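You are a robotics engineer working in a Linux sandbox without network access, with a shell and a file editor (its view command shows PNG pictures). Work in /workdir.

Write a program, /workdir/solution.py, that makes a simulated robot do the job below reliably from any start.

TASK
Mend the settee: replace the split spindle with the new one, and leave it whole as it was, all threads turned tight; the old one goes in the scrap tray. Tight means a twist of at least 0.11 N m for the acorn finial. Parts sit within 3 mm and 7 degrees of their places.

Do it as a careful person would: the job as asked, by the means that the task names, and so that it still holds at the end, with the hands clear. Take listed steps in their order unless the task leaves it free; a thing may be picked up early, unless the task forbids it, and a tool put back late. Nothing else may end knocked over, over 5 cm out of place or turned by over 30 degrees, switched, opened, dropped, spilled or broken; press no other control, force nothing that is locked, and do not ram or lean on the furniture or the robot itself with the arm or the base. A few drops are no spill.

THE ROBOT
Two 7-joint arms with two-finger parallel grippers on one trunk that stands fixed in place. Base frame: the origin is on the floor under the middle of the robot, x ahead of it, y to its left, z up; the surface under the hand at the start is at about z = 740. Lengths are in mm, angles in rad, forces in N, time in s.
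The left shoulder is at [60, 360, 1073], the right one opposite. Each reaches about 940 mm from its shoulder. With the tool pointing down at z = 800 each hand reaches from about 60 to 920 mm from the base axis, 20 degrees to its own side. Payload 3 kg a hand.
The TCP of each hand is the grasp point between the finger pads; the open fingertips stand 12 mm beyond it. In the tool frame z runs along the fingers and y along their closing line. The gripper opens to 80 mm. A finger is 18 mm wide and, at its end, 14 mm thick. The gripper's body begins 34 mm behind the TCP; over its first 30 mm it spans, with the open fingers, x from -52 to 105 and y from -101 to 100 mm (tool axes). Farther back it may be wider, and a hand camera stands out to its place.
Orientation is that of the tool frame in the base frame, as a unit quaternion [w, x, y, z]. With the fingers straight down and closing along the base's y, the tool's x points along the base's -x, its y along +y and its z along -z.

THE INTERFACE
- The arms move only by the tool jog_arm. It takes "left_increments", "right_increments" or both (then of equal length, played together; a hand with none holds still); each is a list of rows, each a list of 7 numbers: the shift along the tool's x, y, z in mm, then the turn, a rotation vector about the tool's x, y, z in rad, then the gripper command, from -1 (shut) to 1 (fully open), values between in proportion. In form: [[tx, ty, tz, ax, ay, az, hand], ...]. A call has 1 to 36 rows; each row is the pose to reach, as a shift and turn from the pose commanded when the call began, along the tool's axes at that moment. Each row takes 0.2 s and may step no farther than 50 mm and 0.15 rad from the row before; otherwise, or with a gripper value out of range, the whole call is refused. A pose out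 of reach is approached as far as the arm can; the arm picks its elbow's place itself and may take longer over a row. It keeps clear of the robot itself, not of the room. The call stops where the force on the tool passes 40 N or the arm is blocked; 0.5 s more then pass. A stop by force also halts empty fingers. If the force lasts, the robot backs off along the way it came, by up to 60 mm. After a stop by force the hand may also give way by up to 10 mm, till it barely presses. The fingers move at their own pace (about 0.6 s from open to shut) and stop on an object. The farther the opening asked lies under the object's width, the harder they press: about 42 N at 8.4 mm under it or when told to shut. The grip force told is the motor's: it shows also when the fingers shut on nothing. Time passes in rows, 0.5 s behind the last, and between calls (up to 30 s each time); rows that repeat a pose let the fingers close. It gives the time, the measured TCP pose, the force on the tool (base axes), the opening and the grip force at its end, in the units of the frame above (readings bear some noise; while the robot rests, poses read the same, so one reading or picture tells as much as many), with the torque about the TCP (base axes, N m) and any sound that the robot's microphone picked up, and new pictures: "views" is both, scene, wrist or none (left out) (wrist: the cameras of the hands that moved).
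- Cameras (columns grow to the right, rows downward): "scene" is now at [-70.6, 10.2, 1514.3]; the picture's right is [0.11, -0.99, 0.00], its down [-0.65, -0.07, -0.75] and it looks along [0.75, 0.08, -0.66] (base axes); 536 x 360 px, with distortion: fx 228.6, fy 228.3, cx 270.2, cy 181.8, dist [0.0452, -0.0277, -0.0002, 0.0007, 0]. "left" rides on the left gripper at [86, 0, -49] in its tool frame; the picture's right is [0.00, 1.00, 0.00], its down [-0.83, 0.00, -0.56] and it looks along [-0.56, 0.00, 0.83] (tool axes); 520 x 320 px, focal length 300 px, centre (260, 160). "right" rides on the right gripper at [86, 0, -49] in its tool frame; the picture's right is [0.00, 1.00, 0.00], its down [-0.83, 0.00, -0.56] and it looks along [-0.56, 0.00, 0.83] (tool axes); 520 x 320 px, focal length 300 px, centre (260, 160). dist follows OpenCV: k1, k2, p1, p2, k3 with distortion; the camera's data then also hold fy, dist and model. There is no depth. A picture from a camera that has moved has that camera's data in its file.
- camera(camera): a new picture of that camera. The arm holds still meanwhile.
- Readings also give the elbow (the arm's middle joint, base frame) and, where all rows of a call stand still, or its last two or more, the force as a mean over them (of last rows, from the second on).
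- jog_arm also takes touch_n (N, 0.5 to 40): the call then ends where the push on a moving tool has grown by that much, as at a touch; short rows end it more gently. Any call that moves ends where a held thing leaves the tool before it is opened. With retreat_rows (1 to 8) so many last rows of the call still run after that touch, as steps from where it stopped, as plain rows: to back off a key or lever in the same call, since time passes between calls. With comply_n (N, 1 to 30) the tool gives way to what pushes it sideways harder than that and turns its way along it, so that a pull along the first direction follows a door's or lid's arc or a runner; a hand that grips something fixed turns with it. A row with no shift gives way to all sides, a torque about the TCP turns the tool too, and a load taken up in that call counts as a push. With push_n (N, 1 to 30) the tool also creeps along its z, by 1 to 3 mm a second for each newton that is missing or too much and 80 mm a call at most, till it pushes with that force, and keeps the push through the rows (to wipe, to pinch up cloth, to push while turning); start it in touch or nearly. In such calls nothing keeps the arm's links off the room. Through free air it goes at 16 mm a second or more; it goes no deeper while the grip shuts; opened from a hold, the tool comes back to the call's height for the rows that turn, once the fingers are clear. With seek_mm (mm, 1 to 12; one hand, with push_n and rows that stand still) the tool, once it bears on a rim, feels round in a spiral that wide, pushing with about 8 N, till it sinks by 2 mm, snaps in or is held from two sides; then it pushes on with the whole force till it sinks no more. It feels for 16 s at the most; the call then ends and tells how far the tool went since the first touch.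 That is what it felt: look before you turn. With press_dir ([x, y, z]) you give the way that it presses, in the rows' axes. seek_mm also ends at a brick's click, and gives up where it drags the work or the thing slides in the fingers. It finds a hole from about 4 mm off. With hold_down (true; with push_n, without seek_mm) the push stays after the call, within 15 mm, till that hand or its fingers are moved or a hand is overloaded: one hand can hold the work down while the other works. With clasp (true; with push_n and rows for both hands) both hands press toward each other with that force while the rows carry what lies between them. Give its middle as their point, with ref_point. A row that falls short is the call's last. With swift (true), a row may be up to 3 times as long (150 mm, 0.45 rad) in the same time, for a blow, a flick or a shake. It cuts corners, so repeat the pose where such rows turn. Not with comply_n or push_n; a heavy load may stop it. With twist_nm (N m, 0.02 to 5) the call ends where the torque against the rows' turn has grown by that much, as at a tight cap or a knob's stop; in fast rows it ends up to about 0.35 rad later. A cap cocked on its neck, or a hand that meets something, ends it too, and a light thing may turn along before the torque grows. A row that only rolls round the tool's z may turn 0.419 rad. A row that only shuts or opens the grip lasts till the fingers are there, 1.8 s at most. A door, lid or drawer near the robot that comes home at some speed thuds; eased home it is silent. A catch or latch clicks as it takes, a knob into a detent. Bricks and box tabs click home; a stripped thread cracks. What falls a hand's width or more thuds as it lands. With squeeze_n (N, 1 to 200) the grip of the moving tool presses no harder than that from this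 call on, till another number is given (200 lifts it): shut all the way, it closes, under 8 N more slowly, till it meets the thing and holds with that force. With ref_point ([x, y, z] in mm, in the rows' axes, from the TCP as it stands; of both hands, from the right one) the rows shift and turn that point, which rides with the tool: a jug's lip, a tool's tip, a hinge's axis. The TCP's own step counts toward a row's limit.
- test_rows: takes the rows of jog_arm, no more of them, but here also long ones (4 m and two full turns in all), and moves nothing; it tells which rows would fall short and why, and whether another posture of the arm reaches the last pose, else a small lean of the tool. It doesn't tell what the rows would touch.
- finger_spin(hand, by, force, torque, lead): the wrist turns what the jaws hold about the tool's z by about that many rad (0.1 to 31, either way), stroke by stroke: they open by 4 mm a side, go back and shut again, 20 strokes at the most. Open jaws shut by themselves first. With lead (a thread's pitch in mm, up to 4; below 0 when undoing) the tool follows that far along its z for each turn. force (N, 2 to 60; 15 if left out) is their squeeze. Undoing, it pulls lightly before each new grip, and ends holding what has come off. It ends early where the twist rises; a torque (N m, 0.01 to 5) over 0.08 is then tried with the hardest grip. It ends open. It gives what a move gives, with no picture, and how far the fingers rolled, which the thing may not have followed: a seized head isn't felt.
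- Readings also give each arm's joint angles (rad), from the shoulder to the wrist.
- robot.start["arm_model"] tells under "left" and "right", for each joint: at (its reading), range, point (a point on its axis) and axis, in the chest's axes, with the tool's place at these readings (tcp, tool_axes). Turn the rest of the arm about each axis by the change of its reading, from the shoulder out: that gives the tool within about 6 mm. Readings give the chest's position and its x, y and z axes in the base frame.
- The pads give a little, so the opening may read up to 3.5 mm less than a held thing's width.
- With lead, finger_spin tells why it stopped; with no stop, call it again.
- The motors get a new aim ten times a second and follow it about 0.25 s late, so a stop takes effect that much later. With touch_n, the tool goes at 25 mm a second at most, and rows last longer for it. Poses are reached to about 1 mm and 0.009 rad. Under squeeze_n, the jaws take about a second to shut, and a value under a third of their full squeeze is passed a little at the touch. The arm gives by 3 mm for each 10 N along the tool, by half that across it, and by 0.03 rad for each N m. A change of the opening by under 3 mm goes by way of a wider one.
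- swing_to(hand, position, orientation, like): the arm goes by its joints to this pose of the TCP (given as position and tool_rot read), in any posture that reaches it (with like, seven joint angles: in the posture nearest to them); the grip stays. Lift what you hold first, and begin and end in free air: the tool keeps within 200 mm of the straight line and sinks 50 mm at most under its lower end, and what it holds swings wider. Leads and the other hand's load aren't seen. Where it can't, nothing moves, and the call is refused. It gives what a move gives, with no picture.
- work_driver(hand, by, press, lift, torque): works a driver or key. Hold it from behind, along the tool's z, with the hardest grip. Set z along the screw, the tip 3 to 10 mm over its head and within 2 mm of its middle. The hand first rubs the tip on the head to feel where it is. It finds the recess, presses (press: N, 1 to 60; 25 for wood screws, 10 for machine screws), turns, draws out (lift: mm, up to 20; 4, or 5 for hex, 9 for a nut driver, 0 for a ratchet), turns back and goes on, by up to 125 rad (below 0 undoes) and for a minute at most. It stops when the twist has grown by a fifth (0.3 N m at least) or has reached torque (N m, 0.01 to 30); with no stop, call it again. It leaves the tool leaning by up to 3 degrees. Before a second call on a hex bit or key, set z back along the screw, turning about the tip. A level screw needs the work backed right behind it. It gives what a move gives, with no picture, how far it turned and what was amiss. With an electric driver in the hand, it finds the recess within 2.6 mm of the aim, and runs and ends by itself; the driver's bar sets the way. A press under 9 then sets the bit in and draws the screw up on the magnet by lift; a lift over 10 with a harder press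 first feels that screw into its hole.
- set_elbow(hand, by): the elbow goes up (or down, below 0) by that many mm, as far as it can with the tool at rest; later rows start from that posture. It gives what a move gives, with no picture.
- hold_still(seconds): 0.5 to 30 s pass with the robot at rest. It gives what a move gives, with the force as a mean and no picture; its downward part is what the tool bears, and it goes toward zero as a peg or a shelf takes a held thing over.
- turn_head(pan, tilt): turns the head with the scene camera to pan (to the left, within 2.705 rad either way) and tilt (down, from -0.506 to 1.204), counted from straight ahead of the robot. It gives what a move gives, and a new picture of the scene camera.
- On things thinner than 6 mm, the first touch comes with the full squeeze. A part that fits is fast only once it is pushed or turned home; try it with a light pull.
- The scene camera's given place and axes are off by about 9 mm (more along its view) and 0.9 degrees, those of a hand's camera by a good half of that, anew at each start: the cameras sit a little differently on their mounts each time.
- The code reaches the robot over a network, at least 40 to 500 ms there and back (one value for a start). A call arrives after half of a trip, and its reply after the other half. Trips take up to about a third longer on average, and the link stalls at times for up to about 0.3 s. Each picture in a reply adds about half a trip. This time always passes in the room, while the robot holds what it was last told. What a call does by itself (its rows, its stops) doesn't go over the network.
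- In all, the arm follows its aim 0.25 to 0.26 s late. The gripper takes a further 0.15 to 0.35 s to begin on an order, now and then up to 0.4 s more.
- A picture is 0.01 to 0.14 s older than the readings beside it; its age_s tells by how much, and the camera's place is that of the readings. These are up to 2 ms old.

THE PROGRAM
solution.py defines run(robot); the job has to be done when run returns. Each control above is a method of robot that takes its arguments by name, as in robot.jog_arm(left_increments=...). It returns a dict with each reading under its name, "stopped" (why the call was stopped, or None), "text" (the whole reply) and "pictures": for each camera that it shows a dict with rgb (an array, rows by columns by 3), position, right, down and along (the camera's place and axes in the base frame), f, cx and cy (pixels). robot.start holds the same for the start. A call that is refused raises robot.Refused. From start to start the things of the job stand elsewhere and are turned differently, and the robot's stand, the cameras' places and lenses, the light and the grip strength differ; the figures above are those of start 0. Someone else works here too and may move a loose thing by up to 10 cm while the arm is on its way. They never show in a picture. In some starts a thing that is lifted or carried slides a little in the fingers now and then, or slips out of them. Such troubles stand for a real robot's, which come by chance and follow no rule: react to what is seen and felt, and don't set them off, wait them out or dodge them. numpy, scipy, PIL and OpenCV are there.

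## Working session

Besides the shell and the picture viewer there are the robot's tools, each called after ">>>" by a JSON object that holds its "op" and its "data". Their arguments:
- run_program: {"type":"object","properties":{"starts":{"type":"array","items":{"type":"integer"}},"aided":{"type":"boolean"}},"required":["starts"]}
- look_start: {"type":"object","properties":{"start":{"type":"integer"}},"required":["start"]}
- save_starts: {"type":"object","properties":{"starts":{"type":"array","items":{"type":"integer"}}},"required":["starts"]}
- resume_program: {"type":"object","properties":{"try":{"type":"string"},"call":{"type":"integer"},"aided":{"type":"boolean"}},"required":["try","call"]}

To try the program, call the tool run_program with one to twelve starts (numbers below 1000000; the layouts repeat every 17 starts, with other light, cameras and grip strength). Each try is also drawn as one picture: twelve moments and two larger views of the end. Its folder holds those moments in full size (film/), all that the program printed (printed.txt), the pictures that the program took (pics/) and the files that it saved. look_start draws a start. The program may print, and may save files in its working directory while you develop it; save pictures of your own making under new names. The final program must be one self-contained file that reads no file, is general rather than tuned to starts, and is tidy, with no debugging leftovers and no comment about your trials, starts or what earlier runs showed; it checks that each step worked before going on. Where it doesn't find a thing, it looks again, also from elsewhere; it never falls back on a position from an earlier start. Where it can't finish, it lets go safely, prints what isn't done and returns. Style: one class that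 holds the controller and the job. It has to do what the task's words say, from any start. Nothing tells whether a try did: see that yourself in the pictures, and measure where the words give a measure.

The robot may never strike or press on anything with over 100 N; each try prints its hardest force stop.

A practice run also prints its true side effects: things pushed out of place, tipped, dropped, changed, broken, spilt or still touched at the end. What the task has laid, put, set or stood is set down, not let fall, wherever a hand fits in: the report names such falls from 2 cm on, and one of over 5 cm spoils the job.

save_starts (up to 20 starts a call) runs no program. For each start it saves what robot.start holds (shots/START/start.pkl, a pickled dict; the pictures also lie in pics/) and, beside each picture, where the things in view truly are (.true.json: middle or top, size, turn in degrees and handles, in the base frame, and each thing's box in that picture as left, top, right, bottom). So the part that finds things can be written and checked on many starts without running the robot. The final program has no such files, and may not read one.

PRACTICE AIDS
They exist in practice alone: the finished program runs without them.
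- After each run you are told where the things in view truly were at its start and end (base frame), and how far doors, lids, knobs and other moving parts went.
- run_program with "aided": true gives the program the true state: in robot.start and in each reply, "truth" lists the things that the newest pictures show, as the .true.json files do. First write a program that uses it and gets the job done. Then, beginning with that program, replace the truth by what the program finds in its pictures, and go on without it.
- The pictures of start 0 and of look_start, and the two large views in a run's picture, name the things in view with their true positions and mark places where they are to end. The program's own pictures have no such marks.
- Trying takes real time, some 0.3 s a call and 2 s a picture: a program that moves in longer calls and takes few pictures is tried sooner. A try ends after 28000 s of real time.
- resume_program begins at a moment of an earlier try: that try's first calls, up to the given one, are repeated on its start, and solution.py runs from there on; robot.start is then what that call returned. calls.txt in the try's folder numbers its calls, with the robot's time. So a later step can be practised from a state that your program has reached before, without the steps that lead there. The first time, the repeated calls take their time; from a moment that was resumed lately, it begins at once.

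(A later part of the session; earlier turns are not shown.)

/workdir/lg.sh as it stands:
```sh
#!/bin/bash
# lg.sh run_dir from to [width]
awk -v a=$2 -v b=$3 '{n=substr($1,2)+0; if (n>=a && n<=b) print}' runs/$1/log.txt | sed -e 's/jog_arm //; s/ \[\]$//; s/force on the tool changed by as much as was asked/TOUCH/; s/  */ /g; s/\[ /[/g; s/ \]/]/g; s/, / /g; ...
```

>>> {"op": "run_program", "data": {"starts": [81,82,83,84,85,86,87,88,89,90,91,92], "aided": false}}

```text
start 81: the program ran to its end; ended at 800 s after 395 calls; force stops 0; side effects: none; picture: runs/034_start81/film.png
truly, at the start (base frame, mm): settee seat middle [550.0, -47.0, 851.0], turned -85.0 degrees; long back rod middle [584.0, 19.0, 878.0], turned -85.0 degrees; long back rod middle [588.0, -23.0, 878.0], turned -85.0 degrees; long back rod middle [592.0, -64.0, 878.0], turned -85.0 degrees; long back rod middle [595.0, -106.0, 878.0], turned -85.0 degrees; spindle middle [501.0, 54.0, 847.0], turned -85.0 degrees; spindle middle [522.0, 210.0, 774.0], turned -139.0 degrees; arm rest middle [541.0, 58.0, 876.0], turned -85.0 degrees; post bobbin middle [581.0, 61.0, 907.0], turned -85.0 degrees; arm rest middle [559.0, -152.0, 876.0], turned -85.0 degrees; post bobbin middle [599.0, -148.0, 907.0], turned -85.0 degrees; crest rail middle [590.0, -43.0, 943.0], turned -85.0 degrees; acorn finial middle [581.0, 61.0, 972.0], turned -85.0 degrees; acorn finial middle [599.0, -148.0, 972.0], turned -85.0 degrees; split spindle middle [519.0, -155.0, 847.0], turned -85.0 degrees; doll scrap tray top [590.0, -300.0, 744.0], turned -90.0 degrees
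truly, at the end (base frame, mm): settee seat middle [549.0, -48.0, 851.0], turned -85.0 degrees; long back rod middle [584.0, 18.0, 878.0], turned -85.0 degrees; long back rod middle [587.0, -24.0, 878.0], turned -85.0 degrees; long back rod middle [591.0, -65.0, 878.0], turned -85.0 degrees; long back rod middle [594.0, -107.0, 878.0], turned -85.0 degrees; spindle middle [501.0, 54.0, 847.0], turned -85.0 degrees; spindle middle [518.0, -156.0, 847.0], turned 59.0 degrees; arm rest middle [541.0, 57.0, 876.0], turned -85.0 degrees; post bobbin middle [580.0, 60.0, 907.0], turned -86.0 degrees; arm rest middle [558.0, -152.0, 876.0], turned -85.0 degrees; post bobbin middle [598.0, -149.0, 907.0], turned -75.0 degrees; crest rail middle [589.0, -45.0, 943.0], turned -85.0 degrees; acorn finial middle [581.0, 60.0, 974.0], turned 138.0 degrees; acorn finial middle [488.0, 94.0, 757.0], turned -124.0 degrees; split spindle middle [598.0, -301.0, 753.0], turned -90.0 degrees; doll scrap tray top [590.0, -300.0, 744.0], turned -90.0 degrees
Trying to screw the near finial on: the right finial is not where it was
Trying to screw the near finial on: the fingers met something on their way to the right finial
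Trying to screw the near finial on: the fingers met something on their way to the right finial
Trying to screw the near finial on: the fingers met something on their way to the right finial
Trying to screw the near finial on: the fingers met something on their way to the right finial
Trying to screw the near finial on: the fingers met something on their way to the right finial
Not done: screw the near finial on; tighten the far finial; put the settee back; check the settee
calls 395 pics 100 time 800.0

start 82: the program ran to its end; ended at 703 s after 330 calls; force stops 0; side effects: none; picture: runs/034_start82/film.png
truly, at the start (base frame, mm): settee seat middle [551.0, -113.0, 851.0], turned -122.0 degrees; long back rod middle [618.0, -82.0, 878.0], turned -122.0 degrees; long back rod middle [596.0, -117.0, 878.0], turned -122.0 degrees; long back rod middle [573.0, -153.0, 878.0], turned -122.0 degrees; long back rod middle [551.0, -188.0, 878.0], turned -122.0 degrees; spindle middle [573.0, -3.0, 847.0], turned -122.0 degrees; spindle middle [786.0, -8.0, 774.0], turned -153.0 degrees; arm rest middle [607.0, -25.0, 876.0], turned -122.0 degrees; post bobbin middle [640.0, -46.0, 907.0], turned -122.0 degrees; arm rest middle [494.0, -202.0, 876.0], turned -122.0 degrees; post bobbin middle [528.0, -224.0, 907.0], turned -122.0 degrees; crest rail middle [584.0, -135.0, 943.0], turned -122.0 degrees; acorn finial middle [640.0, -46.0, 972.0], turned -122.0 degrees; acorn finial middle [528.0, -224.0, 972.0], turned -122.0 degrees; split spindle middle [461.0, -181.0, 847.0], turned -122.0 degrees; doll scrap tray top [774.0, -243.0, 744.0], turned -155.0 degrees
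truly, at the end (base frame, mm): settee seat middle [556.0, -114.0, 851.0], turned -124.0 degrees; long back rod middle [624.0, -84.0, 878.0], turned -124.0 degrees; long back rod middle [601.0, -119.0, 878.0], turned -124.0 degrees; long back rod middle [577.0, -154.0, 878.0], turned -124.0 degrees; long back rod middle [554.0, -188.0, 878.0], turned -124.0 degrees; spindle middle [581.0, -4.0, 847.0], turned -124.0 degrees; spindle middle [464.0, -179.0, 847.0], turned -71.0 degrees; arm rest middle [614.0, -27.0, 876.0], turned -124.0 degrees; post bobbin middle [648.0, -49.0, 907.0], turned -126.0 degrees; arm rest middle [497.0, -201.0, 876.0], turned -124.0 degrees; post bobbin middle [530.0, -223.0, 907.0], turned -126.0 degrees; crest rail middle [589.0, -136.0, 943.0], turned -124.0 degrees; acorn finial middle [647.0, -49.0, 972.0], turned -117.0 degrees; acorn finial middle [530.0, -223.0, 972.0], turned 58.0 degrees; split spindle middle [779.0, -250.0, 754.0], turned -159.0 degrees; doll scrap tray top [774.0, -243.0, 744.0], turned -155.0 degrees
The settee is mended.
calls 330 pics 58 time 702.7

start 83: the program ran to its end; ended at 620 s after 337 calls; force stops 0; side effects: none; picture: runs/034_start83/film.png
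truly, at the start (base frame, mm): settee seat middle [718.0, 10.0, 851.0], turned -104.0 degrees; long back rod middle [772.0, 61.0, 878.0], turned -104.0 degrees; long back rod middle [762.0, 20.0, 878.0], turned -104.0 degrees; long back rod middle [751.0, -20.0, 878.0], turned -104.0 degrees; long back rod middle [741.0, -61.0, 878.0], turned -104.0 degrees; spindle middle [704.0, 121.0, 847.0], turned -104.0 degrees; spindle middle [474.0, 177.0, 774.0], turned -61.0 degrees; arm rest middle [743.0, 111.0, 876.0], turned -104.0 degrees; post bobbin middle [782.0, 102.0, 907.0], turned -104.0 degrees; arm rest middle [692.0, -92.0, 876.0], turned -104.0 degrees; post bobbin middle [731.0, -102.0, 907.0], turned -104.0 degrees; crest rail middle [756.0, 0.0, 943.0], turned -104.0 degrees; acorn finial middle [782.0, 102.0, 972.0], turned -104.0 degrees; acorn finial middle [731.0, -102.0, 972.0], turned -104.0 degrees; split spindle middle [654.0, -83.0, 847.0], turned -104.0 degrees; doll scrap tray top [499.0, -106.0, 744.0], turned -137.0 degrees
truly, at the end (base frame, mm): settee seat middle [719.0, 10.0, 851.0], turned -107.0 degrees; long back rod middle [776.0, 58.0, 878.0], turned -108.0 degrees; long back rod middle [763.0, 18.0, 878.0], turned -108.0 degrees; long back rod middle [751.0, -22.0, 878.0], turned -108.0 degrees; long back rod middle [739.0, -62.0, 878.0], turned -111.0 degrees; spindle middle [711.0, 122.0, 847.0], turned -109.0 degrees; spindle middle [650.0, -79.0, 847.0], turned 97.0 degrees; arm rest middle [749.0, 110.0, 876.0], turned -107.0 degrees; post bobbin middle [787.0, 99.0, 907.0], turned -108.0 degrees; arm rest middle [688.0, -91.0, 876.0], turned -107.0 degrees; post bobbin middle [726.0, -102.0, 907.0], turned -89.0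 degrees; crest rail middle [757.0, -2.0, 943.0], turned -107.0 degrees; acorn finial middle [788.0, 98.0, 972.0], turned -107.0 degrees; acorn finial middle [727.0, -103.0, 972.0], turned -73.0 degrees; split spindle middle [490.0, -100.0, 754.0], turned 24.0 degrees; doll scrap tray top [499.0, -106.0, 744.0], turned -137.0 degrees
The settee is mended.
calls 337 pics 61 time 620.0

start 84: the program ran to its end; ended at 764 s after 386 calls; force stops 0; side effects: none; picture: runs/034_start84/film.png
truly, at the start (base frame, mm): settee seat middle [531.0, -29.0, 851.0], turned -40.0 degrees; long back rod middle [509.0, 42.0, 878.0], turned -40.0 degrees; long back rod middle [541.0, 15.0, 878.0], turned -40.0 degrees; long back rod middle [573.0, -13.0, 878.0], turned -40.0 degrees; long back rod middle [605.0, -40.0, 878.0], turned -40.0 degrees; spindle middle [425.0, 8.0, 847.0], turned -40.0 degrees; spindle middle [765.0, 14.0, 774.0], turned -116.0 degrees; arm rest middle [451.0, 39.0, 876.0], turned -40.0 degrees; post bobbin middle [477.0, 69.0, 907.0], turned -40.0 degrees; arm rest middle [611.0, -98.0, 876.0], turned -40.0 degrees; post bobbin middle [637.0, -67.0, 907.0], turned -40.0 degrees; crest rail middle [557.0, 1.0, 943.0], turned -40.0 degrees; acorn finial middle [477.0, 69.0, 972.0], turned -40.0 degrees; acorn finial middle [637.0, -67.0, 972.0], turned -40.0 degrees; split spindle middle [585.0, -128.0, 847.0], turned -40.0 degrees; doll scrap tray top [559.0, -247.0, 744.0], turned 49.0 degrees
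truly, at the end (base frame, mm): settee seat middle [530.0, -32.0, 851.0], turned -41.0 degrees; long back rod middle [509.0, 39.0, 878.0], turned -41.0 degrees; long back rod middle [540.0, 12.0, 878.0], turned -41.0 degrees; long back rod middle [572.0, -16.0, 878.0], turned -41.0 degrees; long back rod middle [604.0, -43.0, 878.0], turned -41.0 degrees; spindle middle [424.0, 6.0, 847.0], turned -40.0 degrees; spindle middle [583.0, -131.0, 847.0], turned -2.0 degrees; arm rest middle [451.0, 36.0, 876.0], turned -41.0 degrees; post bobbin middle [477.0, 66.0, 907.0], turned -41.0 degrees; arm rest middle [610.0, -101.0, 876.0], turned -41.0 degrees; post bobbin middle [636.0, -71.0, 907.0], turned -33.0 degrees; crest rail middle [556.0, -2.0, 943.0], turned -41.0 degrees; acorn finial middle [477.0, 67.0, 974.0], turned -176.0 degrees; acorn finial middle [771.0, 342.0, 754.0], turned 80.0 degrees; split spindle middle [566.0, -252.0, 754.0], turned -135.0 degrees; doll scrap tray top [559.0, -247.0, 744.0], turned 49.0 degrees
Trying to screw the near finial on: stopped (right hand): the held thing left the tool; the commanded pose is now the measured one
Trying to screw the near finial on: the fingers met something on their way to the right finial
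Trying to screw the near finial on: the fingers met something on their way to the right finial
Trying to screw the near finial on: the fingers met something on their way to the right finial
Trying to screw the near finial on: the fingers met something on their way to the right finial
Trying to screw the near finial on: the fingers met something on their way to the right finial
Not done: screw the near finial on; tighten the far finial; put the settee back; check the settee
calls 386 pics 103 time 763.8

start 85: the program ran to its end; ended at 710 s after 389 calls; force stops 0; side effects: none; picture: runs/034_start85/film.png
truly, at the start (base frame, mm): settee seat middle [683.0, 82.0, 851.0], turned -59.0 degrees; long back rod middle [685.0, 156.0, 878.0], turned -59.0 degrees; long back rod middle [706.0, 120.0, 878.0], turned -59.0 degrees; long back rod middle [728.0, 84.0, 878.0], turned -59.0 degrees; long back rod middle [749.0, 48.0, 878.0], turned -59.0 degrees; spindle middle [595.0, 151.0, 847.0], turned -59.0 degrees; spindle middle [642.0, 327.0, 774.0], turned 174.0 degrees; arm rest middle [629.0, 172.0, 876.0], turned -59.0 degrees; post bobbin middle [663.0, 192.0, 907.0], turned -59.0 degrees; arm rest middle [737.0, -8.0, 876.0], turned -59.0 degrees; post bobbin middle [771.0, 12.0, 907.0], turned -59.0 degrees; crest rail middle [717.0, 102.0, 943.0], turned -59.0 degrees; acorn finial middle [663.0, 192.0, 972.0], turned -59.0 degrees; acorn finial middle [771.0, 12.0, 972.0], turned -59.0 degrees; split spindle middle [702.0, -29.0, 847.0], turned -59.0 degrees; doll scrap tray top [690.0, -150.0, 744.0], turned -90.0 degrees
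truly, at the end (base frame, mm): settee seat middle [685.0, 84.0, 851.0], turned -59.0 degrees; long back rod middle [687.0, 158.0, 878.0], turned -60.0 degrees; long back rod middle [709.0, 122.0, 878.0], turned -60.0 degrees; long back rod middle [730.0, 86.0, 878.0], turned -60.0 degrees; long back rod middle [751.0, 50.0, 878.0], turned -60.0 degrees; spindle middle [597.0, 154.0, 847.0], turned -59.0 degrees; spindle middle [704.0, -27.0, 847.0], turned 1.0 degrees; arm rest middle [632.0, 174.0, 876.0], turned -60.0 degrees; post bobbin middle [666.0, 194.0, 907.0], turned -62.0 degrees; arm rest middle [738.0, -7.0, 876.0], turned -60.0 degrees; post bobbin middle [773.0, 14.0, 907.0], turned -50.0 degrees; crest rail middle [719.0, 104.0, 943.0], turned -59.0 degrees; acorn finial middle [666.0, 194.0, 972.0], turned -55.0 degrees; acorn finial middle [773.0, 14.0, 972.0], turned -23.0 degrees; split spindle middle [700.0, -154.0, 754.0], turned -135.0 degrees; doll scrap tray top [690.0, -150.0, 744.0], turned -90.0 degrees
The settee is mended.
calls 389 pics 69 time 710.3

start 86: the program ran to its end; ended at 727 s after 331 calls; force stops 0; side effects: none; picture: runs/034_start86/film.png
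truly, at the start (base frame, mm): settee seat middle [646.0, 84.0, 851.0], turned -58.0 degrees; long back rod middle [646.0, 158.0, 878.0], turned -58.0 degrees; long back rod middle [668.0, 123.0, 878.0], turned -58.0 degrees; long back rod middle [691.0, 87.0, 878.0], turned -58.0 degrees; long back rod middle [713.0, 52.0, 878.0], turned -58.0 degrees; spindle middle [556.0, 151.0, 847.0], turned -58.0 degrees; spindle middle [453.0, 132.0, 774.0], turned -48.0 degrees; arm rest middle [590.0, 172.0, 876.0], turned -58.0 degrees; post bobbin middle [623.0, 194.0, 907.0], turned -58.0 degrees; arm rest middle [702.0, -5.0, 876.0], turned -58.0 degrees; post bobbin middle [736.0, 16.0, 907.0], turned -58.0 degrees; crest rail middle [680.0, 105.0, 943.0], turned -58.0 degrees; acorn finial middle [624.0, 194.0, 972.0], turned -58.0 degrees; acorn finial middle [736.0, 16.0, 972.0], turned -58.0 degrees; split spindle middle [668.0, -26.0, 847.0], turned -58.0 degrees; doll scrap tray top [590.0, -150.0, 744.0], turned -90.0 degrees
truly, at the end (base frame, mm): settee seat middle [649.0, 82.0, 851.0], turned -60.0 degrees; long back rod middle [653.0, 156.0, 878.0], turned -60.0 degrees; long back rod middle [674.0, 119.0, 878.0], turned -60.0 degrees; long back rod middle [694.0, 83.0, 878.0], turned -61.0 degrees; long back rod middle [715.0, 46.0, 878.0], turned -60.0 degrees; spindle middle [563.0, 153.0, 847.0], turned -60.0 degrees; spindle middle [666.0, -29.0, 847.0], turned 104.0 degrees; arm rest middle [597.0, 172.0, 876.0], turned -60.0 degrees; post bobbin middle [632.0, 192.0, 907.0], turned -62.0 degrees; arm rest middle [701.0, -10.0, 876.0], turned -60.0 degrees; post bobbin middle [735.0, 10.0, 907.0], turned -49.0 degrees; crest rail middle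 [684.0, 101.0, 943.0], turned -60.0 degrees; acorn finial middle [632.0, 193.0, 972.0], turned -60.0 degrees; acorn finial middle [736.0, 10.0, 972.0], turned 63.0 degrees; split spindle middle [585.0, -154.0, 753.0], turned 111.0 degrees; doll scrap tray top [590.0, -150.0, 744.0], turned -90.0 degrees
The settee is mended.
calls 331 pics 61 time 727.2

start 87: the program ran to its end; ended at 714 s after 357 calls; force stops 0; side effects: none; picture: runs/034_start87/film.png
truly, at the start (base frame, mm): settee seat middle [661.0, 116.0, 851.0], turned -132.0 degrees; long back rod middle [733.0, 137.0, 878.0], turned -132.0 degrees; long back rod middle [705.0, 105.0, 878.0], turned -132.0 degrees; long back rod middle [677.0, 74.0, 878.0], turned -132.0 degrees; long back rod middle [649.0, 42.0, 878.0], turned -132.0 degrees; spindle middle [701.0, 221.0, 847.0], turned -132.0 degrees; spindle middle [497.0, 59.0, 774.0], turned -150.0 degrees; arm rest middle [731.0, 194.0, 876.0], turned -132.0 degrees; post bobbin middle [761.0, 168.0, 907.0], turned -132.0 degrees; arm rest middle [591.0, 38.0, 876.0], turned -132.0 degrees; post bobbin middle [621.0, 11.0, 907.0], turned -132.0 degrees; crest rail middle [691.0, 90.0, 943.0], turned -132.0 degrees; acorn finial middle [761.0, 168.0, 972.0], turned -132.0 degrees; acorn finial middle [621.0, 11.0, 972.0], turned -132.0 degrees; split spindle middle [561.0, 64.0, 847.0], turned -132.0 degrees; doll scrap tray top [590.0, -150.0, 744.0], turned -90.0 degrees
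truly, at the end (base frame, mm): settee seat middle [658.0, 125.0, 851.0], turned -133.0 degrees; long back rod middle [730.0, 143.0, 878.0], turned -133.0 degrees; long back rod middle [701.0, 113.0, 878.0], turned -133.0 degrees; long back rod middle [673.0, 82.0, 878.0], turned -133.0 degrees; long back rod middle [644.0, 52.0, 878.0], turned -130.0 degrees; spindle middle [701.0, 229.0, 847.0], turned -133.0 degrees; spindle middle [557.0, 75.0, 847.0], turned -157.0 degrees; arm rest middle [730.0, 201.0, 876.0], turned -134.0 degrees; post bobbin middle [759.0, 174.0, 907.0], turned -134.0 degrees; arm rest middle [586.0, 48.0, 876.0], turned -133.0 degrees; post bobbin middle [616.0, 21.0, 907.0], turned -114.0 degrees; crest rail middle [687.0, 97.0, 943.0], turned -133.0 degrees; acorn finial middle [759.0, 174.0, 972.0], turned -133.0 degrees; acorn finial middle [615.0, 21.0, 972.0], turned -32.0 degrees; split spindle middle [579.0, -146.0, 754.0], turned 113.0 degrees; doll scrap tray top [591.0, -150.0, 744.0], turned -90.0 degrees
The settee is mended.
calls 357 pics 61 time 713.8

start 88: the program ran to its end; ended at 690 s after 346 calls; force stops 0; side effects: none; picture: runs/034_start88/film.png
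truly, at the start (base frame, mm): settee seat middle [412.0, 24.0, 851.0], turned -96.0 degrees; long back rod middle [458.0, 83.0, 878.0], turned -96.0 degrees; long back rod middle [454.0, 41.0, 878.0], turned -96.0 degrees; long back rod middle [450.0, -1.0, 878.0], turned -96.0 degrees; long back rod middle [445.0, -43.0, 878.0], turned -96.0 degrees; spindle middle [383.0, 133.0, 847.0], turned -96.0 degrees; spindle middle [675.0, -21.0, 774.0], turned -170.0 degrees; arm rest middle [423.0, 129.0, 876.0], turned -96.0 degrees; post bobbin middle [462.0, 125.0, 907.0], turned -96.0 degrees; arm rest middle [401.0, -80.0, 876.0], turned -96.0 degrees; post bobbin middle [441.0, -84.0, 907.0], turned -96.0 degrees; crest rail middle [452.0, 20.0, 943.0], turned -96.0 degrees; acorn finial middle [462.0, 125.0, 972.0], turned -96.0 degrees; acorn finial middle [441.0, -84.0, 972.0], turned -96.0 degrees; split spindle middle [361.0, -76.0, 847.0], turned -96.0 degrees; doll scrap tray top [667.0, -115.0, 744.0], turned 16.0 degrees
truly, at the end (base frame, mm): settee seat middle [417.0, 22.0, 851.0], turned -98.0 degrees; long back rod middle [465.0, 79.0, 878.0], turned -98.0 degrees; long back rod middle [460.0, 37.0, 878.0], turned -98.0 degrees; long back rod middle [454.0, -4.0, 878.0], turned -98.0 degrees; long back rod middle [448.0, -45.0, 878.0], turned -98.0 degrees; spindle middle [393.0, 132.0, 847.0], turned -98.0 degrees; spindle middle [363.0, -76.0, 847.0], turned -52.0 degrees; arm rest middle [432.0, 126.0, 876.0], turned -98.0 degrees; post bobbin middle [471.0, 121.0, 907.0], turned -99.0 degrees; arm rest middle [402.0, -82.0, 876.0], turned -98.0 degrees; post bobbin middle [442.0, -87.0, 907.0], turned -90.0 degrees; crest rail middle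 [456.0, 17.0, 943.0], turned -98.0 degrees; acorn finial middle [471.0, 121.0, 972.0], turned -98.0 degrees; acorn finial middle [442.0, -87.0, 972.0], turned 102.0 degrees; split spindle middle [670.0, -123.0, 753.0], turned -164.0 degrees; doll scrap tray top [667.0, -115.0, 744.0], turned 16.0 degrees
The settee is mended.
calls 346 pics 61 time 689.7

start 89: the program ran to its end; ended at 801 s after 353 calls; force stops 0; side effects: none; picture: runs/034_start89/film.png
truly, at the start (base frame, mm): settee seat middle [477.0, 5.0, 851.0], turned -91.0 degrees; long back rod middle [517.0, 68.0, 878.0], turned -91.0 degrees; long back rod middle [517.0, 26.0, 878.0], turned -91.0 degrees; long back rod middle [516.0, -16.0, 878.0], turned -91.0 degrees; long back rod middle [516.0, -58.0, 878.0], turned -91.0 degrees; spindle middle [437.0, 111.0, 847.0], turned -91.0 degrees; spindle middle [687.0, 78.0, 774.0], turned 32.0 degrees; arm rest middle [477.0, 110.0, 876.0], turned -91.0 degrees; post bobbin middle [517.0, 110.0, 907.0], turned -91.0 degrees; arm rest middle [476.0, -100.0, 876.0], turned -91.0 degrees; post bobbin middle [516.0, -100.0, 907.0], turned -91.0 degrees; crest rail middle [516.0, 5.0, 943.0], turned -91.0 degrees; acorn finial middle [517.0, 110.0, 972.0], turned -91.0 degrees; acorn finial middle [516.0, -100.0, 972.0], turned -91.0 degrees; split spindle middle [436.0, -99.0, 847.0], turned -91.0 degrees; doll scrap tray top [693.0, -96.0, 744.0], turned -31.0 degrees
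truly, at the end (base frame, mm): settee seat middle [474.0, 10.0, 851.0], turned -91.0 degrees; long back rod middle [516.0, 72.0, 878.0], turned -91.0 degrees; long back rod middle [515.0, 30.0, 878.0], turned -92.0 degrees; long back rod middle [514.0, -12.0, 878.0], turned -91.0 degrees; long back rod middle [513.0, -54.0, 878.0], turned -91.0 degrees; spindle middle [437.0, 116.0, 847.0], turned -91.0 degrees; spindle middle [432.0, -94.0, 847.0], turned -157.0 degrees; arm rest middle [477.0, 114.0, 876.0], turned -91.0 degrees; post bobbin middle [517.0, 114.0, 907.0], turned -92.0 degrees; arm rest middle [472.0, -95.0, 876.0], turned -92.0 degrees; post bobbin middle [512.0, -97.0, 907.0], turned -78.0 degrees; crest rail middle [514.0, 9.0, 943.0], turned -91.0 degrees; acorn finial middle [517.0, 114.0, 972.0], turned -91.0 degrees; acorn finial middle [512.0, -96.0, 972.0], turned 152.0 degrees; split spindle middle [682.0, -103.0, 753.0], turned 153.0 degrees; doll scrap tray top [693.0, -96.0, 744.0], turned -32.0 degrees
The settee is mended.
calls 353 pics 61 time 800.6

start 90: the program ran to its end; ended at 708 s after 361 calls; force stops 0; side effects: none; picture: runs/034_start90/film.png
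truly, at the start (base frame, mm): settee seat middle [586.0, 14.0, 851.0], turned -80.0 degrees; long back rod middle [614.0, 83.0, 878.0], turned -80.0 degrees; long back rod middle [621.0, 42.0, 878.0], turned -80.0 degrees; long back rod middle [629.0, 1.0, 878.0], turned -80.0 degrees; long back rod middle [636.0, -41.0, 878.0], turned -80.0 degrees; spindle middle [528.0, 110.0, 847.0], turned -80.0 degrees; spindle middle [626.0, 168.0, 774.0], turned 12.0 degrees; arm rest middle [567.0, 117.0, 876.0], turned -80.0 degrees; post bobbin middle [606.0, 125.0, 907.0], turned -80.0 degrees; arm rest middle [605.0, -89.0, 876.0], turned -80.0 degrees; post bobbin middle [644.0, -82.0, 907.0], turned -80.0 degrees; crest rail middle [625.0, 21.0, 943.0], turned -80.0 degrees; acorn finial middle [606.0, 125.0, 972.0], turned -80.0 degrees; acorn finial middle [644.0, -82.0, 972.0], turned -80.0 degrees; split spindle middle [565.0, -96.0, 847.0], turned -80.0 degrees; doll scrap tray top [640.0, -200.0, 744.0], turned -90.0 degrees
truly, at the end (base frame, mm): settee seat middle [584.0, 16.0, 851.0], turned -82.0 degrees; long back rod middle [615.0, 84.0, 878.0], turned -83.0 degrees; long back rod middle [621.0, 42.0, 878.0], turned -82.0 degrees; long back rod middle [626.0, 1.0, 878.0], turned -83.0 degrees; long back rod middle [631.0, -41.0, 878.0], turned -83.0 degrees; spindle middle [530.0, 115.0, 847.0], turned -83.0 degrees; spindle middle [558.0, -93.0, 847.0], turned 132.0 degrees; arm rest middle [569.0, 120.0, 876.0], turned -83.0 degrees; post bobbin middle [609.0, 126.0, 907.0], turned -89.0 degrees; arm rest middle [597.0, -87.0, 876.0], turned -83.0 degrees; post bobbin middle [637.0, -82.0, 907.0], turned -75.0 degrees; crest rail middle [623.0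, 22.0, 943.0], turned -82.0 degrees; acorn finial middle [609.0, 126.0, 972.0], turned -82.0 degrees; acorn finial middle [637.0, -82.0, 972.0], turned 4.0 degrees; split spindle middle [637.0, -208.0, 754.0], turned 159.0 degrees; doll scrap tray top [641.0, -200.0, 744.0], turned -90.0 degrees
Trying to fit the new spindle: it found no way there; nothing moved
The settee is mended.
calls 361 pics 63 time 708.2

start 91: the program ran to its end; ended at 697 s after 377 calls; force stops 0; side effects: none; picture: runs/034_start91/film.png
truly, at the start (base frame, mm): settee seat middle [665.0, -85.0, 851.0], turned -115.0 degrees; long back rod middle [728.0, -45.0, 878.0], turned -115.0 degrees; long back rod middle [710.0, -83.0, 878.0], turned -115.0 degrees; long back rod middle [693.0, -121.0, 878.0], turned -115.0 degrees; long back rod middle [675.0, -159.0, 878.0], turned -115.0 degrees; spindle middle [673.0, 27.0, 847.0], turned -115.0 degrees; spindle middle [520.0, -95.0, 774.0], turned -162.0 degrees; arm rest middle [710.0, 10.0, 876.0], turned -115.0 degrees; post bobbin middle [746.0, -7.0, 907.0], turned -115.0 degrees; arm rest middle [621.0, -181.0, 876.0], turned -115.0 degrees; post bobbin middle [657.0, -197.0, 907.0], turned -115.0 degrees; crest rail middle [701.0, -102.0, 943.0], turned -115.0 degrees; acorn finial middle [746.0, -7.0, 972.0], turned -115.0 degrees; acorn finial middle [657.0, -197.0, 972.0], turned -115.0 degrees; split spindle middle [585.0, -164.0, 847.0], turned -115.0 degrees; doll scrap tray top [682.0, -310.0, 744.0], turned 162.0 degrees
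truly, at the end (base frame, mm): settee seat middle [660.0, -88.0, 851.0], turned -112.0 degrees; long back rod middle [720.0, -44.0, 878.0], turned -111.0 degrees; long back rod middle [705.0, -83.0, 878.0], turned -112.0 degrees; long back rod middle [689.0, -122.0, 878.0], turned -112.0 degrees; long back rod middle [674.0, -161.0, 878.0], turned -112.0 degrees; spindle middle [662.0, 24.0, 847.0], turned -111.0 degrees; spindle middle [584.0, -171.0, 847.0], turned 165.0 degrees; arm rest middle [698.0, 9.0, 876.0], turned -111.0 degrees; post bobbin middle [736.0, -5.0, 907.0], turned -113.0 degrees; arm rest middle [621.0, -185.0, 876.0], turned -111.0 degrees; post bobbin middle [658.0, -200.0, 907.0], turned -107.0 degrees; crest rail middle [697.0, -102.0, 943.0], turned -112.0 degrees; acorn finial middle [736.0, -5.0, 972.0], turned -112.0 degrees; acorn finial middle [659.0, -200.0, 972.0], turned 11.0 degrees; split spindle middle [679.0, -317.0, 754.0], turned -180.0 degrees; doll scrap tray top [682.0, -310.0, 744.0], turned 162.0 degrees
The settee is mended.
calls 377 pics 66 time 696.7

start 92: the program ran to its end; ended at 733 s after 347 calls; force stops 0; side effects: none; picture: runs/034_start92/film.png
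truly, at the start (base frame, mm): settee seat middle [629.0, 5.0, 851.0], turned -109.0 degrees; long back rod middle [687.0, 51.0, 878.0], turned -109.0 degrees; long back rod middle [673.0, 11.0, 878.0], turned -109.0 degrees; long back rod middle [660.0, -28.0, 878.0], turned -109.0 degrees; long back rod middle [646.0, -68.0, 878.0], turned -109.0 degrees; spindle middle [625.0, 117.0, 847.0], turned -109.0 degrees; spindle middle [654.0, 279.0, 774.0], turned -23.0 degrees; arm rest middle [663.0, 104.0, 876.0], turned -109.0 degrees; post bobbin middle [701.0, 91.0, 907.0], turned -109.0 degrees; arm rest middle [594.0, -95.0, 876.0], turned -109.0 degrees; post bobbin middle [632.0, -108.0, 907.0], turned -109.0 degrees; crest rail middle [666.0, -8.0, 943.0], turned -109.0 degrees; acorn finial middle [701.0, 91.0, 972.0], turned -109.0 degrees; acorn finial middle [632.0, -108.0, 972.0], turned -109.0 degrees; split spindle middle [557.0, -82.0, 847.0], turned -109.0 degrees; doll scrap tray top [674.0, -208.0, 744.0], turned 4.0 degrees
truly, at the end (base frame, mm): settee seat middle [631.0, -2.0, 851.0], turned -110.0 degrees; long back rod middle [691.0, 43.0, 878.0], turned -110.0 degrees; long back rod middle [676.0, 4.0, 878.0], turned -110.0 degrees; long back rod middle [662.0, -36.0, 878.0], turned -110.0 degrees; long back rod middle [647.0, -75.0, 878.0], turned -110.0 degrees; spindle middle [630.0, 110.0, 847.0], turned -110.0 degrees; spindle middle [558.0, -87.0, 847.0], turned 162.0 degrees; arm rest middle [667.0, 96.0, 876.0], turned -110.0 degrees; post bobbin middle [705.0, 83.0, 907.0], turned -111.0 degrees; arm rest middle [596.0, -101.0, 876.0], turned -110.0 degrees; post bobbin middle [633.0, -115.0, 907.0], turned -105.0 degrees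; crest rail middle [669.0, -16.0, 943.0], turned -110.0 degrees; acorn finial middle [705.0, 83.0, 972.0], turned -107.0 degrees; acorn finial middle [633.0, -114.0, 972.0], turned -27.0 degrees; split spindle middle [672.0, -217.0, 754.0], turned 180.0 degrees; doll scrap tray top [674.0, -208.0, 744.0], turned 4.0 degrees
The settee is mended.
calls 347 pics 61 time 732.5
```

```bash
cd /workdir; grep -n "TROUBLE:\|=====" runs/034_start81/log.txt; echo; grep -n "TROUBLE:\|=====" runs/034_start84/log.txt
```

```text
16:#37 t83 r2.7 ===== find the parts state saved
29:#64 t134 r3.9 ===== ease the far finial state saved
64:#120 t271 r9.6 ===== take the near finial off state saved
75:#146 t319 r10.4 ===== swing the arm rest aside state saved
89:#173 t362 r10.9 ===== put the split spindle in the scrap tray state saved
109:#204 t414 r11.6 ===== fit the new spindle state saved
121:#226 t456 r12.6 ===== put the arm rest back state saved
133:#241 t480 r12.9 ===== press the crest rail down state saved
136:#245 t489 r13.0 TROUBLE: RuntimeError('the right finial is not where it was') ['put_finial_on', 'fetch', 'pick_up', 'reach_for']
137:#245 t489 r13.0 ===== TROUBLE state saved
181:#276 t558 r14.0 TROUBLE: RuntimeError('the fingers met something on their way to the right finial') ['put_finial_on', 'fetch', 'move_aside', 'pick_up', 'reach_for']
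182:#276 t558 r14.0 ===== TROUBLE state saved
195:#305 t610 r14.6 TROUBLE: RuntimeError('the fingers met something on their way to the right finial') ['put_finial_on', 'fetch', 'move_aside', 'pick_up', 'reach_for']
196:#305 t610 r14.6 ===== TROUBLE state saved
208:#334 t663 r15.1 TROUBLE: RuntimeError('the fingers met something on their way to the right finial') ['put_finial_on', 'fetch', 'move_aside', 'pick_up', 'reach_for']
209:#334 t663 r15.1 ===== TROUBLE state saved
254:#363 t727 r15.8 TROUBLE: RuntimeError('the fingers met something on their way to the right finial') ['put_finial_on', 'fetch', 'move_aside', 'pick_up', 'reach_for']
255:#363 t727 r15.8 ===== TROUBLE state saved
300:#392 t792 r16.5 TROUBLE: RuntimeError('the fingers met something on their way to the right finial') ['put_finial_on', 'fetch', 'move_aside', 'pick_up', 'reach_for']
301:#392 t792 r16.5 ===== screw the near finial on FAILED state saved
302:#392 t792 r16.5 ===== TROUBLE state saved
304:#394 t796 r16.5 ===== let go state saved
305:#395 t800 r16.6 ===== take the hands clear state saved

17:#37 t86 r2.8 ===== find the parts state saved
30:#67 t144 r4.1 ===== ease the far finial state saved
66:#122 t286 r9.3 ===== take the near finial off state saved
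77:#142 t326 r10.1 ===== swing the arm rest aside state saved
89:#166 t363 r10.5 ===== put the split spindle in the scrap tray state saved
107:#192 t408 r11.2 ===== fit the new spindle state saved
121:#215 t452 r12.3 ===== put the arm rest back state saved
133:#230 t474 r12.6 ===== press the crest rail down state saved
141:#240 t493 r12.7 TROUBLE: RuntimeError('stopped (right hand): the held thing left the tool; the commanded pose is now the measured one') ['put_finial_on', 'set_on_post', 'bring_over_seat', 'go']
142:#240 t493 r12.7 ===== TROUBLE state saved
154:#272 t555 r13.7 TROUBLE: RuntimeError('the fingers met something on their way to the right finial') ['put_finial_on', 'fetch', 'move_aside', 'pick_up', 'reach_for']
155:#272 t555 r13.7 ===== TROUBLE state saved
165:#298 t602 r14.2 TROUBLE: RuntimeError('the fingers met something on their way to the right finial') ['put_finial_on', 'fetch', 'move_aside', 'pick_up', 'reach_for']
166:#298 t602 r14.2 ===== TROUBLE state saved
177:#326 t651 r14.7 TROUBLE: RuntimeError('the fingers met something on their way to the right finial') ['put_finial_on', 'fetch', 'move_aside', 'pick_up', 'reach_for']
178:#326 t651 r14.7 ===== TROUBLE state saved
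195:#355 t704 r15.3 TROUBLE: RuntimeError('the fingers met something on their way to the right finial') ['put_finial_on', 'fetch', 'move_aside', 'pick_up', 'reach_for']
196:#355 t704 r15.3 ===== TROUBLE state saved
207:#383 t756 r15.8 TROUBLE: RuntimeError('the fingers met something on their way to the right finial') ['put_finial_on', 'fetch', 'move_aside', 'pick_up', 'reach_for']
208:#383 t756 r15.8 ===== screw the near finial on FAILED state saved
209:#383 t756 r15.8 ===== TROUBLE state saved
211:#385 t760 r15.9 ===== let go state saved
212:#386 t764 r15.9 ===== take the hands clear state saved
```

```bash
cd /workdir; ./lg.sh 034_start81 108 120 200; echo ...; ./lg.sh 034_start81 241 305 200 | grep -v "refit 3v 0.[0-9]s settee .* right finial" | head -60; grep "refit 3v" runs/034_start81/log.txt | sed -n 5,50p | cut -c1-150
```

```text
#108 t248 r9.3 right [599.7 -147.4 1017.4] F [0.1 0.5 -0.1] T [-0.01 0.03 -0.02] op 27.0 w-2.56 
#108 t248 r9.3 route 2 legs 0.4s
#111 t260 r9.4 right [409.3 80.7 771.9] F [0.3 0.1 -0.4] T [0.03 -0.01 -0.03] op 27.0 w1.68 
#112 t263 r9.5 right [409.4 81.6 759.3] F [0.2 0.5 -0.3] T [-0.02 -0.01 0.0] op 27.0 w1.68 row 9 (right TOUCH
#120 t271 r9.6 search_part 3v right finial 1.0s [(0.73 array([412. 85. 752.]))]
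#120 t271 r9.6 refit 3v 0.5s settee 0.91 | right finial [410.8 82.5 754.6] r[-80.5 114.4 33.1] m0.55/152
#120 t271 r9.6 refit 3v 0.6s settee 0.91 | right finial [410.6 82.5 754.6] r[-49. 127.8 20.2] m0.48/153
#120 t271 r9.6 refit 3v 0.3s settee 0.91 | right finial [410.1 81.7 757.9] m0.92/148
#120 t271 r9.6 ===== take the near finial off state saved
...
#241 t480 r12.9 refit 2v 0.7s settee 0.99 | settee [548.9 -47.9 739.4] r[0. 0. -85.3] m0.98/504 | crest rail d[0. 0. -0.2] r[0. 0.1 0.] m0.96/164 | right bobbin d[0. 0. -0.3] m0.93/84 | right arm rest
#241 t480 r12.9 ===== press the crest rail down state saved
#242 t482 r12.9 route 2 legs 0.4s
#245 t489 r13.0 refit 1v 0.1s settee 0.81 | right finial [410.1 81.7 757.9] m0.00/80
#245 t489 r13.0 TROUBLE: RuntimeError('the right finial is not where it was') ['put_finial_on' 'fetch' 'pick_up' 'reach_for']
#245 t489 r13.0 ===== TROUBLE state saved
#247 t494 r13.0 right [410.1 81.2 877.7] F [-0.6 0.0 -0.4] T [0.02 -0.04 -0.03] op 48.5 w1.69 
#249 t496 r13.0 refit 1v 0.6s settee 0.98 | settee [549.2 -48.1 739.4] r[0. 0. -85.2] m0.98/316
#251 t501 r13.1 refit 2v 0.8s settee 0.99 | settee [549. -48. 739.4] r[0. 0. -85.3] m0.99/618 | crest rail d[-0. 0. -0.3] r[0. -0.1 0.] m0.96/203 | right bobbin d[0. 0. 0.2] m0.94/85 | right arm rest 
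#255 t508 r13.3 search_part 2v right finial 9.5s [(0.68 array([488. 98. 752.])) (0.2 array([476. 200. 753.])) (0.05 array([488. 152. 752.])) (0.02 array([452. 146. 752.]))]
#255 t508 r13.3 search_part 2v right finial 0.9s [(0.06 array([492. 62. 837.]))]
#260 t521 r13.4 route 2 legs 0.1s
#263 t526 r13.5 search_part 3v right finial 0.5s [(0.73 array([491. 92. 752.]))]
#263 t526 r13.7 refit 3v 1.4s settee 0.86 | right finial [480.7 96.2 754.4] r[-114.6 23.4 114.6] m0.30/170
#263 t526 r13.7 refit 3v 1.2s settee 0.86 | right finial [488.6 93.9 755.7] r[-2.4 135.2 1.] m0.52/165
#263 t526 r13.7 refit 3v 1.0s settee 0.86 | right finial [487.2 92.8 753.3] r[142.7 55.7 -58.8] m0.34/168
#268 t545 r13.9 route 2 legs 0.3s
#271 t551 r14.0 refit 1v 0.2s settee 0.77 | right finial [487.5 93.3 759.3] m0.95/89
#276 t558 r14.0 left [487.7 95.5 775.3] F [0.2 0.0 2.0] T [0.17 -0.03 0.03] op 48.8 w1.69 row 2 (left TOUCH
#276 t558 r14.0 TROUBLE: RuntimeError('the fingers met something on their way to the right finial') ['put_finial_on' 'fetch' 'move_aside' 'pick_up' 'reach_for']
#276 t558 r14.0 ===== TROUBLE state saved
#278 t562 r14.0 left [488.0 129.8 824.4] F [0.3 -0.1 0.7] T [-0.01 0.02 0.02] op 48.8 w1.59 
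#278 t562 r14.1 route 2 legs 0.3s
#281 t568 r14.1 refit 1v 0.4s settee 0.98 | settee [549.4 -47.4 739.4] r[0. 0. -85.3] m0.99/340
#283 t570 r14.1 refit 2v 0.9s settee 0.95 | settee [548.3 -47.3 739.4] r[0. 0. -85.2] m0.95/852 | crest rail d[-0. 0. 0.1] r[0. -0. 0.] m0.95/310 | right bobbin d[0. 0. 0.3] m0.88/80 | right arm rest 
#287 t578 r14.3 search_part 2v right finial 3.1s [(0.67 array([482. 98. 752.])) (0.28 array([722. 440. 752.])) (0.21 array([698. 416. 752.])) (0.1 array([476. 182. 753.]))]
#287 t578 r14.3 search_part 2v right finial 0.2s [(0.0 array([491. 62. 843.]))]
#293 t590 r14.4 search_part 3v right finial 0.5s [(0.71 array([491. 98. 752.]))]
#298 t599 r14.5 route 2 legs 0.2s
#301 t605 r14.5 refit 1v 0.2s settee 0.44 | right finial [487.8 93.8 759.5] m0.91/89
#305 t610 r14.6 left [487.8 94.3 774.4] F [-0.2 -1.0 1.8] T [0.16 0.03 0.04] op 48.8 w1.69 row 2 (left TOUCH
#305 t610 r14.6 TROUBLE: RuntimeError('the fingers met something on their way to the right finial') ['put_finial_on' 'fetch' 'move_aside' 'pick_up' 'reach_for']
#305 t610 r14.6 ===== TROUBLE state saved
#120 t271 r9.6 refit 3v 0.6s settee 0.91 | right finial [410.6  82.5 754.6] r[-49.  127.8  20.2] m0.48/153
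#120 t271 r9.6 refit 3v 0.3s settee 0.91 | right finial [410.1  81.7 757.9] r[0. 0. 0.] m0.92/148
#173 t362 r10.9 refit 3v 0.4s settee 0.79 | split spindle [ 598.4 -300.3  752.5] r[-0.2 90.   0.2] m0.87/70
#263 t526 r13.5 refit 3v 0.4s settee 0.86 | right finial [489.9  90.8 752.1] r[ 34.6 131.6 -14.3] m0.48/157
#263 t526 r13.5 refit 3v 0.4s settee 0.86 | right finial [487.5  94.3 759.3] r[0. 0. 0.] m0.84/161
#263 t526 r13.5 refit 3v 0.5s settee 0.86 | right finial [481.5  94.6 752.5] r[-165.2    4.6   68.1] m0.31/172
#263 t526 r13.5 refit 3v 0.8s settee 0.86 | right finial [482.3  95.8 751.9] r[-156.4   29.9   64.4] m0.31/175
#263 t526 r13.5 refit 3v 0.6s settee 0.86 | right finial [491.7  88.2 751.4] r[ 38.2  84.  -38.2] m0.34/170
#263 t526 r13.5 refit 3v 0.7s settee 0.86 | right finial [482.8  92.6 752.6] r[154.8  33.5 -63.8] m0.25/170
#263 t526 r13.5 refit 3v 0.7s settee 0.86 | right finial [483.9  86.5 755.7] r[ 88.7  54.3 -88.6] m0.27/171
#263 t526 r13.6 refit 3v 0.6s settee 0.86 | right finial [490.2  89.1 752.5] r[ 51.3  79.  -51.3] m0.43/169
#263 t526 r13.6 refit 3v 0.5s settee 0.86 | right finial [489.8  89.1 750.7] r[ 91.8 107.5 -37.8] m0.47/161
#263 t526 r13.6 refit 3v 0.3s settee 0.86 | right finial [486.4  90.4 751.5] r[118.9  85.4 -49. ] m0.24/166
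#263 t526 r13.6 refit 3v 0.3s settee 0.86 | right finial [490.   89.7 750.1] r[ 70.5 119.4 -29. ] m0.56/164
#263 t526 r13.6 refit 3v 0.2s settee 0.86 | right finial [489.6  88.6 752.4] r[ 65.6  71.6 -65.6] m0.36/170
#263 t526 r13.6 refit 3v 0.2s settee 0.86 | right finial [492.7  98.2 752.6] r[-32.3  85.7  32.3] m0.34/169
#263 t526 r13.6 refit 3v 0.3s settee 0.86 | right finial [485.2  99.2 751.7] r[-126.2   77.6   52. ] m0.25/174
#263 t526 r13.6 refit 3v 0.3s settee 0.86 | right finial [489.9  92.3 755.6] r[ 17.3  88.8 -17.3] m0.41/170
#263 t526 r13.6 refit 3v 0.3s settee 0.86 | right finial [479.9  94.1 755.8] r[ 126.4    1.8 -126.5] m0.32/174
#263 t526 r13.6 refit 3v 0.3s settee 0.86 | right finial [492.8  98.2 751.2] r[-48.7 127.9  20. ] m0.46/165
#263 t526 r13.6 refit 3v 0.3s settee 0.86 | right finial [490.7  98.5 751.1] r[-76.6 116.4  31.6] m0.26/166
#263 t526 r13.6 refit 3v 0.3s settee 0.86 | right finial [495.3  96.6 751.2] r[-5.7 89.9  5.7] m0.29/170
#263 t526 r13.6 refit 3v 0.4s settee 0.86 | right finial [490.   90.8 752.1] r[ 60.5 123.8 -24.9] m0.60/164
#263 t526 r13.6 refit 3v 0.7s settee 0.86 | right finial [487.7  99.7 751.5] r[-94.4 105.7  38.9] m0.26/167
#263 t526 r13.7 refit 3v 1.4s settee 0.86 | right finial [480.7  96.2 754.4] r[-114.6   23.4  114.6] m0.30/170
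#263 t526 r13.7 refit 3v 1.2s settee 0.86 | right finial [488.6  93.9 755.7] r[ -2.4 135.2   1. ] m0.52/165
#263 t526 r13.7 refit 3v 0.8s settee 0.86 | right finial [493.3  97.3 751.5] r[-28.1 132.8  11.6] m0.39/156
#263 t526 r13.7 refit 3v 1.0s settee 0.86 | right finial [487.2  92.8 753.3] r[142.7  55.7 -58.8] m0.34/168
#263 t526 r13.7 refit 3v 0.8s settee 0.86 | right finial [483.2  96.6 750.8] r[-146.1   50.2   60.2] m0.25/174
#263 t526 r13.7 refit 3v 0.7s settee 0.86 | right finial [492.8  98.5 752.3] r[-53.2  78.1  53.2] m0.35/167
#263 t526 r13.7 refit 3v 0.7s settee 0.86 | right finial [482.1  98.6 754.1] r[-102.8   39.5  102.8] m0.27/172
#263 t526 r13.7 refit 3v 0.5s settee 0.86 | right finial [493.3  97.3 752.9] r[-19.4  88.5  19.4] m0.44/170
#263 t526 r13.8 refit 3v 0.6s settee 0.86 | right finial [486.1 100.5 753.5] r[-81.4  60.6  81.3] m0.31/173
#263 t526 r13.8 refit 3v 0.4s settee 0.86 | right finial [481.2  91.5 754.7] r[ 113.7   24.7 -113.7] m0.37/170
#263 t526 r13.8 refit 3v 0.4s settee 0.86 | right finial [487.9 102.5 756.3] r[-69.6  69.   69.6] m0.31/175
#263 t526 r13.8 refit 3v 0.4s settee 0.86 | right finial [482.   89.9 754.9] r[ 104.1   37.9 -104.1] m0.33/169
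#293 t590 r14.4 refit 3v 0.2s settee 0.68 | right finial [490.5  95.3 751.2] r[-52.2 126.7  21.5] m0.30/164
#293 t590 r14.4 refit 3v 0.2s settee 0.68 | right finial [487.4  94.2 759.5] r[0. 0. 0.] m0.89/159
#322 t645 r14.9 refit 3v 0.4s settee 0.62 | right finial [487.6  94.1 759.3] r[0. 0. 0.] m0.90/151
#352 t699 r15.4 refit 3v 0.2s settee 0.74 | right finial [487.4  94.  759.2] r[0. 0. 0.] m0.74/167
#352 t699 r15.4 refit 3v 0.2s settee 0.75 | right finial [482.   95.6 751.6] r[-158.1   25.9   65.1] m0.37/175
#352 t699 r15.4 refit 3v 0.2s settee 0.74 | right finial [489.5  96.8 752.5] r[-69.5 119.9  28.6] m0.34/168
#352 t699 r15.5 refit 3v 0.2s settee 0.75 | right finial [486.3  87.4 753.3] r[ 86.   56.7 -86. ] m0.32/171
#352 t699 r15.5 refit 3v 0.2s settee 0.75 | right finial [481.2  94.4 752. ] r[-165.6    3.1   68.3] m0.35/174
#352 t699 r15.5 refit 3v 0.4s settee 0.74 | right finial [490.8  89.6 750.1] r[ 58.5 124.6 -24.1] m0.47/159
#352 t699 r15.5 refit 3v 0.4s settee 0.74 | right finial [490.3  90.9 750.5] r[ 37.5 130.9 -15.5] m0.41/162
```

```bash
cd /workdir; ./lg.sh 034_start84 230 300 220
```

```text
#230 t474 r12.6 refit 2v 0.8s settee 0.99 | settee [530.2 -32.8 738.6] r[0. 0. -40.6] m0.99/766 | crest rail d[0. 0. -0.2] m0.98/205 | right bobbin d[0. 0. -0.1] m0.88/83 | right arm rest d[0.1 -0.6 -0.] r[0.4 -1.1 -0.2]
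#230 t474 r12.6 ===== press the crest rail down state saved
#233 t480 r12.6 refit 1v 0.1s settee 0.00 | right finial [802.4 -216.5 757.9] m0.94/84
#236 t485 r12.7 right [802.2 -216.6 757.5] F [0.3 0.3 -0.9] T [-0.03 0.0 -0.01] op 42.4 w-0.97 
#237 t487 r12.7 right [802.2 -216.6 757.6] F [-0.4 0.4 -0.8] T [0.0 -0.02 0.0] op 26.8 w-0.97 
#238 t488 r12.7 right [802.0 -216.4 837.3] F [0.0 -0.1 -1.1] T [0.04 -0.04 -0.02] op 26.8 w-0.97 
#238 t488 r12.7 route 2 legs 0.1s
#240 t493 r12.7 swing_to right [695.4 -102.3 996.3] F [-0.9 0.7 2.4] T [-0.08 -0.08 0.03] op 0.2 w0.75 stopped (right held thing left the tool
#240 t493 r12.7 swing posture off [0.5 0.3 -0. 1.7 -0. 1.1 0.7] [0.4 0.5 0. 1.6 0. 1.1 -0.]
#240 t493 r12.7 TROUBLE: RuntimeError('stopped (right hand): the held thing left the tool; the commanded pose is now the measured one') ['put_finial_on' 'set_on_post' 'bring_over_seat' 'go']
#240 t493 r12.7 ===== TROUBLE state saved
#242 t498 r12.8 right [696.9 -104.3 1054.6] F [-0.5 -0.2 -0.1] T [-0.02 0.01 0.02] op 36.0 w0.75 
#244 t500 r12.8 refit 1v 0.3s settee 0.99 | settee [530.1 -32.5 738.6] r[0. 0. -40.6] m0.98/323
#246 t504 r12.8 refit 2v 0.7s settee 0.99 | settee [530.3 -32.6 738.6] r[0. 0. -40.6] m0.99/765 | crest rail d[-0. 0. -0.2] r[0. 0.1 0.] m0.96/177 | right bobbin d[0. 0. -0.3] m0.84/83 | right arm rest d[0.1 -0.5 -0.4] r
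#250 t512 r13.1 search_part 2v right finial 9.5s [(0.12 array([626. 170. 753.])) (0.08 array([620. 140. 753.])) (0.06 array([644. 116. 753.])) (0.02 array([590. 128. 751.]))]
#250 t512 r13.1 search_part 2v right finial 0.7s [(0.0 array([412. 5. 843.]))]
#254 t520 r13.3 search_part 3v right finial 10.8s [(0.45 array([770. 344. 751.])) (0.31 array([800. 518. 753.])) (0.26 array([764. 518. 751.])) (0.15 array([800. 380. 753.]))]
#254 t520 r13.3 search_part 3v right finial 0.4s [(0.0 array([412. 5. 843.]))]
#260 t536 r13.5 search_part 3v right finial 0.7s [(0.7 array([773. 338. 753.]))]
#260 t536 r13.5 refit 3v 0.8s settee 0.00 | right finial [773. 341.4 752.3] r[7.8 89.8 -7.8] m0.94/171
#267 t548 r13.6 refit 1v 0.2s settee 0.00 | right finial [773.2 341.1 752.3] r[7.8 89.8 -7.8] m0.93/95
#272 t555 r13.7 left [772.9 340.9 770.2] F [0.5 -0.7 0.7] T [0.01 0.0 -0.02] op 41.9 w-0.64 row 2 (left TOUCH
#272 t555 r13.7 TROUBLE: RuntimeError('the fingers met something on their way to the right finial') ['put_finial_on' 'fetch' 'move_aside' 'pick_up' 'reach_for']
#272 t555 r13.7 ===== TROUBLE state saved
#274 t560 r13.7 left [772.4 340.8 829.1] F [-0.7 -0.5 -0.2] T [-0.04 0.0 0.01] op 48.1 w-0.64 
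#276 t563 r13.8 refit 1v 0.3s settee 0.97 | settee [529.4 -33.1 738.6] r[0. 0. -40.6] m0.98/353
#278 t566 r13.8 refit 2v 0.7s settee 0.98 | settee [529.4 -33.1 738.6] r[0. 0. -40.7] m0.97/830 | crest rail d[0. 0. -0.1] r[0. -0. 0.] m0.97/468 | right bobbin d[0. 0. 0.3] m0.84/83 | right arm rest d[0.2 -0.7 -0.5] r[-
#282 t572 r13.9 search_part 2v right finial 4.1s [(0.67 array([770. 344. 751.])) (0.51 array([764. 518. 751.])) (0.23 array([746. 434. 751.])) (0.2 array([806. 380. 751.]))]
#282 t572 r13.9 search_part 2v right finial 0.3s [(0.0 array([412. 5. 843.]))]
#288 t585 r14.1 search_part 3v right finial 0.4s [(0.75 array([773. 338. 753.]))]
#288 t585 r14.1 refit 3v 0.4s settee 0.00 | right finial [772.9 341.4 752.5] r[7.7 89.8 -7.7] m0.94/172
#295 t597 r14.2 refit 1v 0.2s settee 0.00 | right finial [773.2 341.1 752.5] r[7.7 89.8 -7.7] m0.91/92
#298 t602 r14.2 left [773.4 341.5 770.2] F [-0.8 -0.5 -0.3] T [-0.02 0.01 0.04] op 41.8 w-0.64 row 2 (left TOUCH
#298 t602 r14.2 TROUBLE: RuntimeError('the fingers met something on their way to the right finial') ['put_finial_on' 'fetch' 'move_aside' 'pick_up' 'reach_for']
#298 t602 r14.2 ===== TROUBLE state saved
#300 t606 r14.3 left [773.2 340.5 830.0] F [0.8 0.4 0.3] T [0.01 0.0 -0.03] op 47.9 w-0.64 
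```

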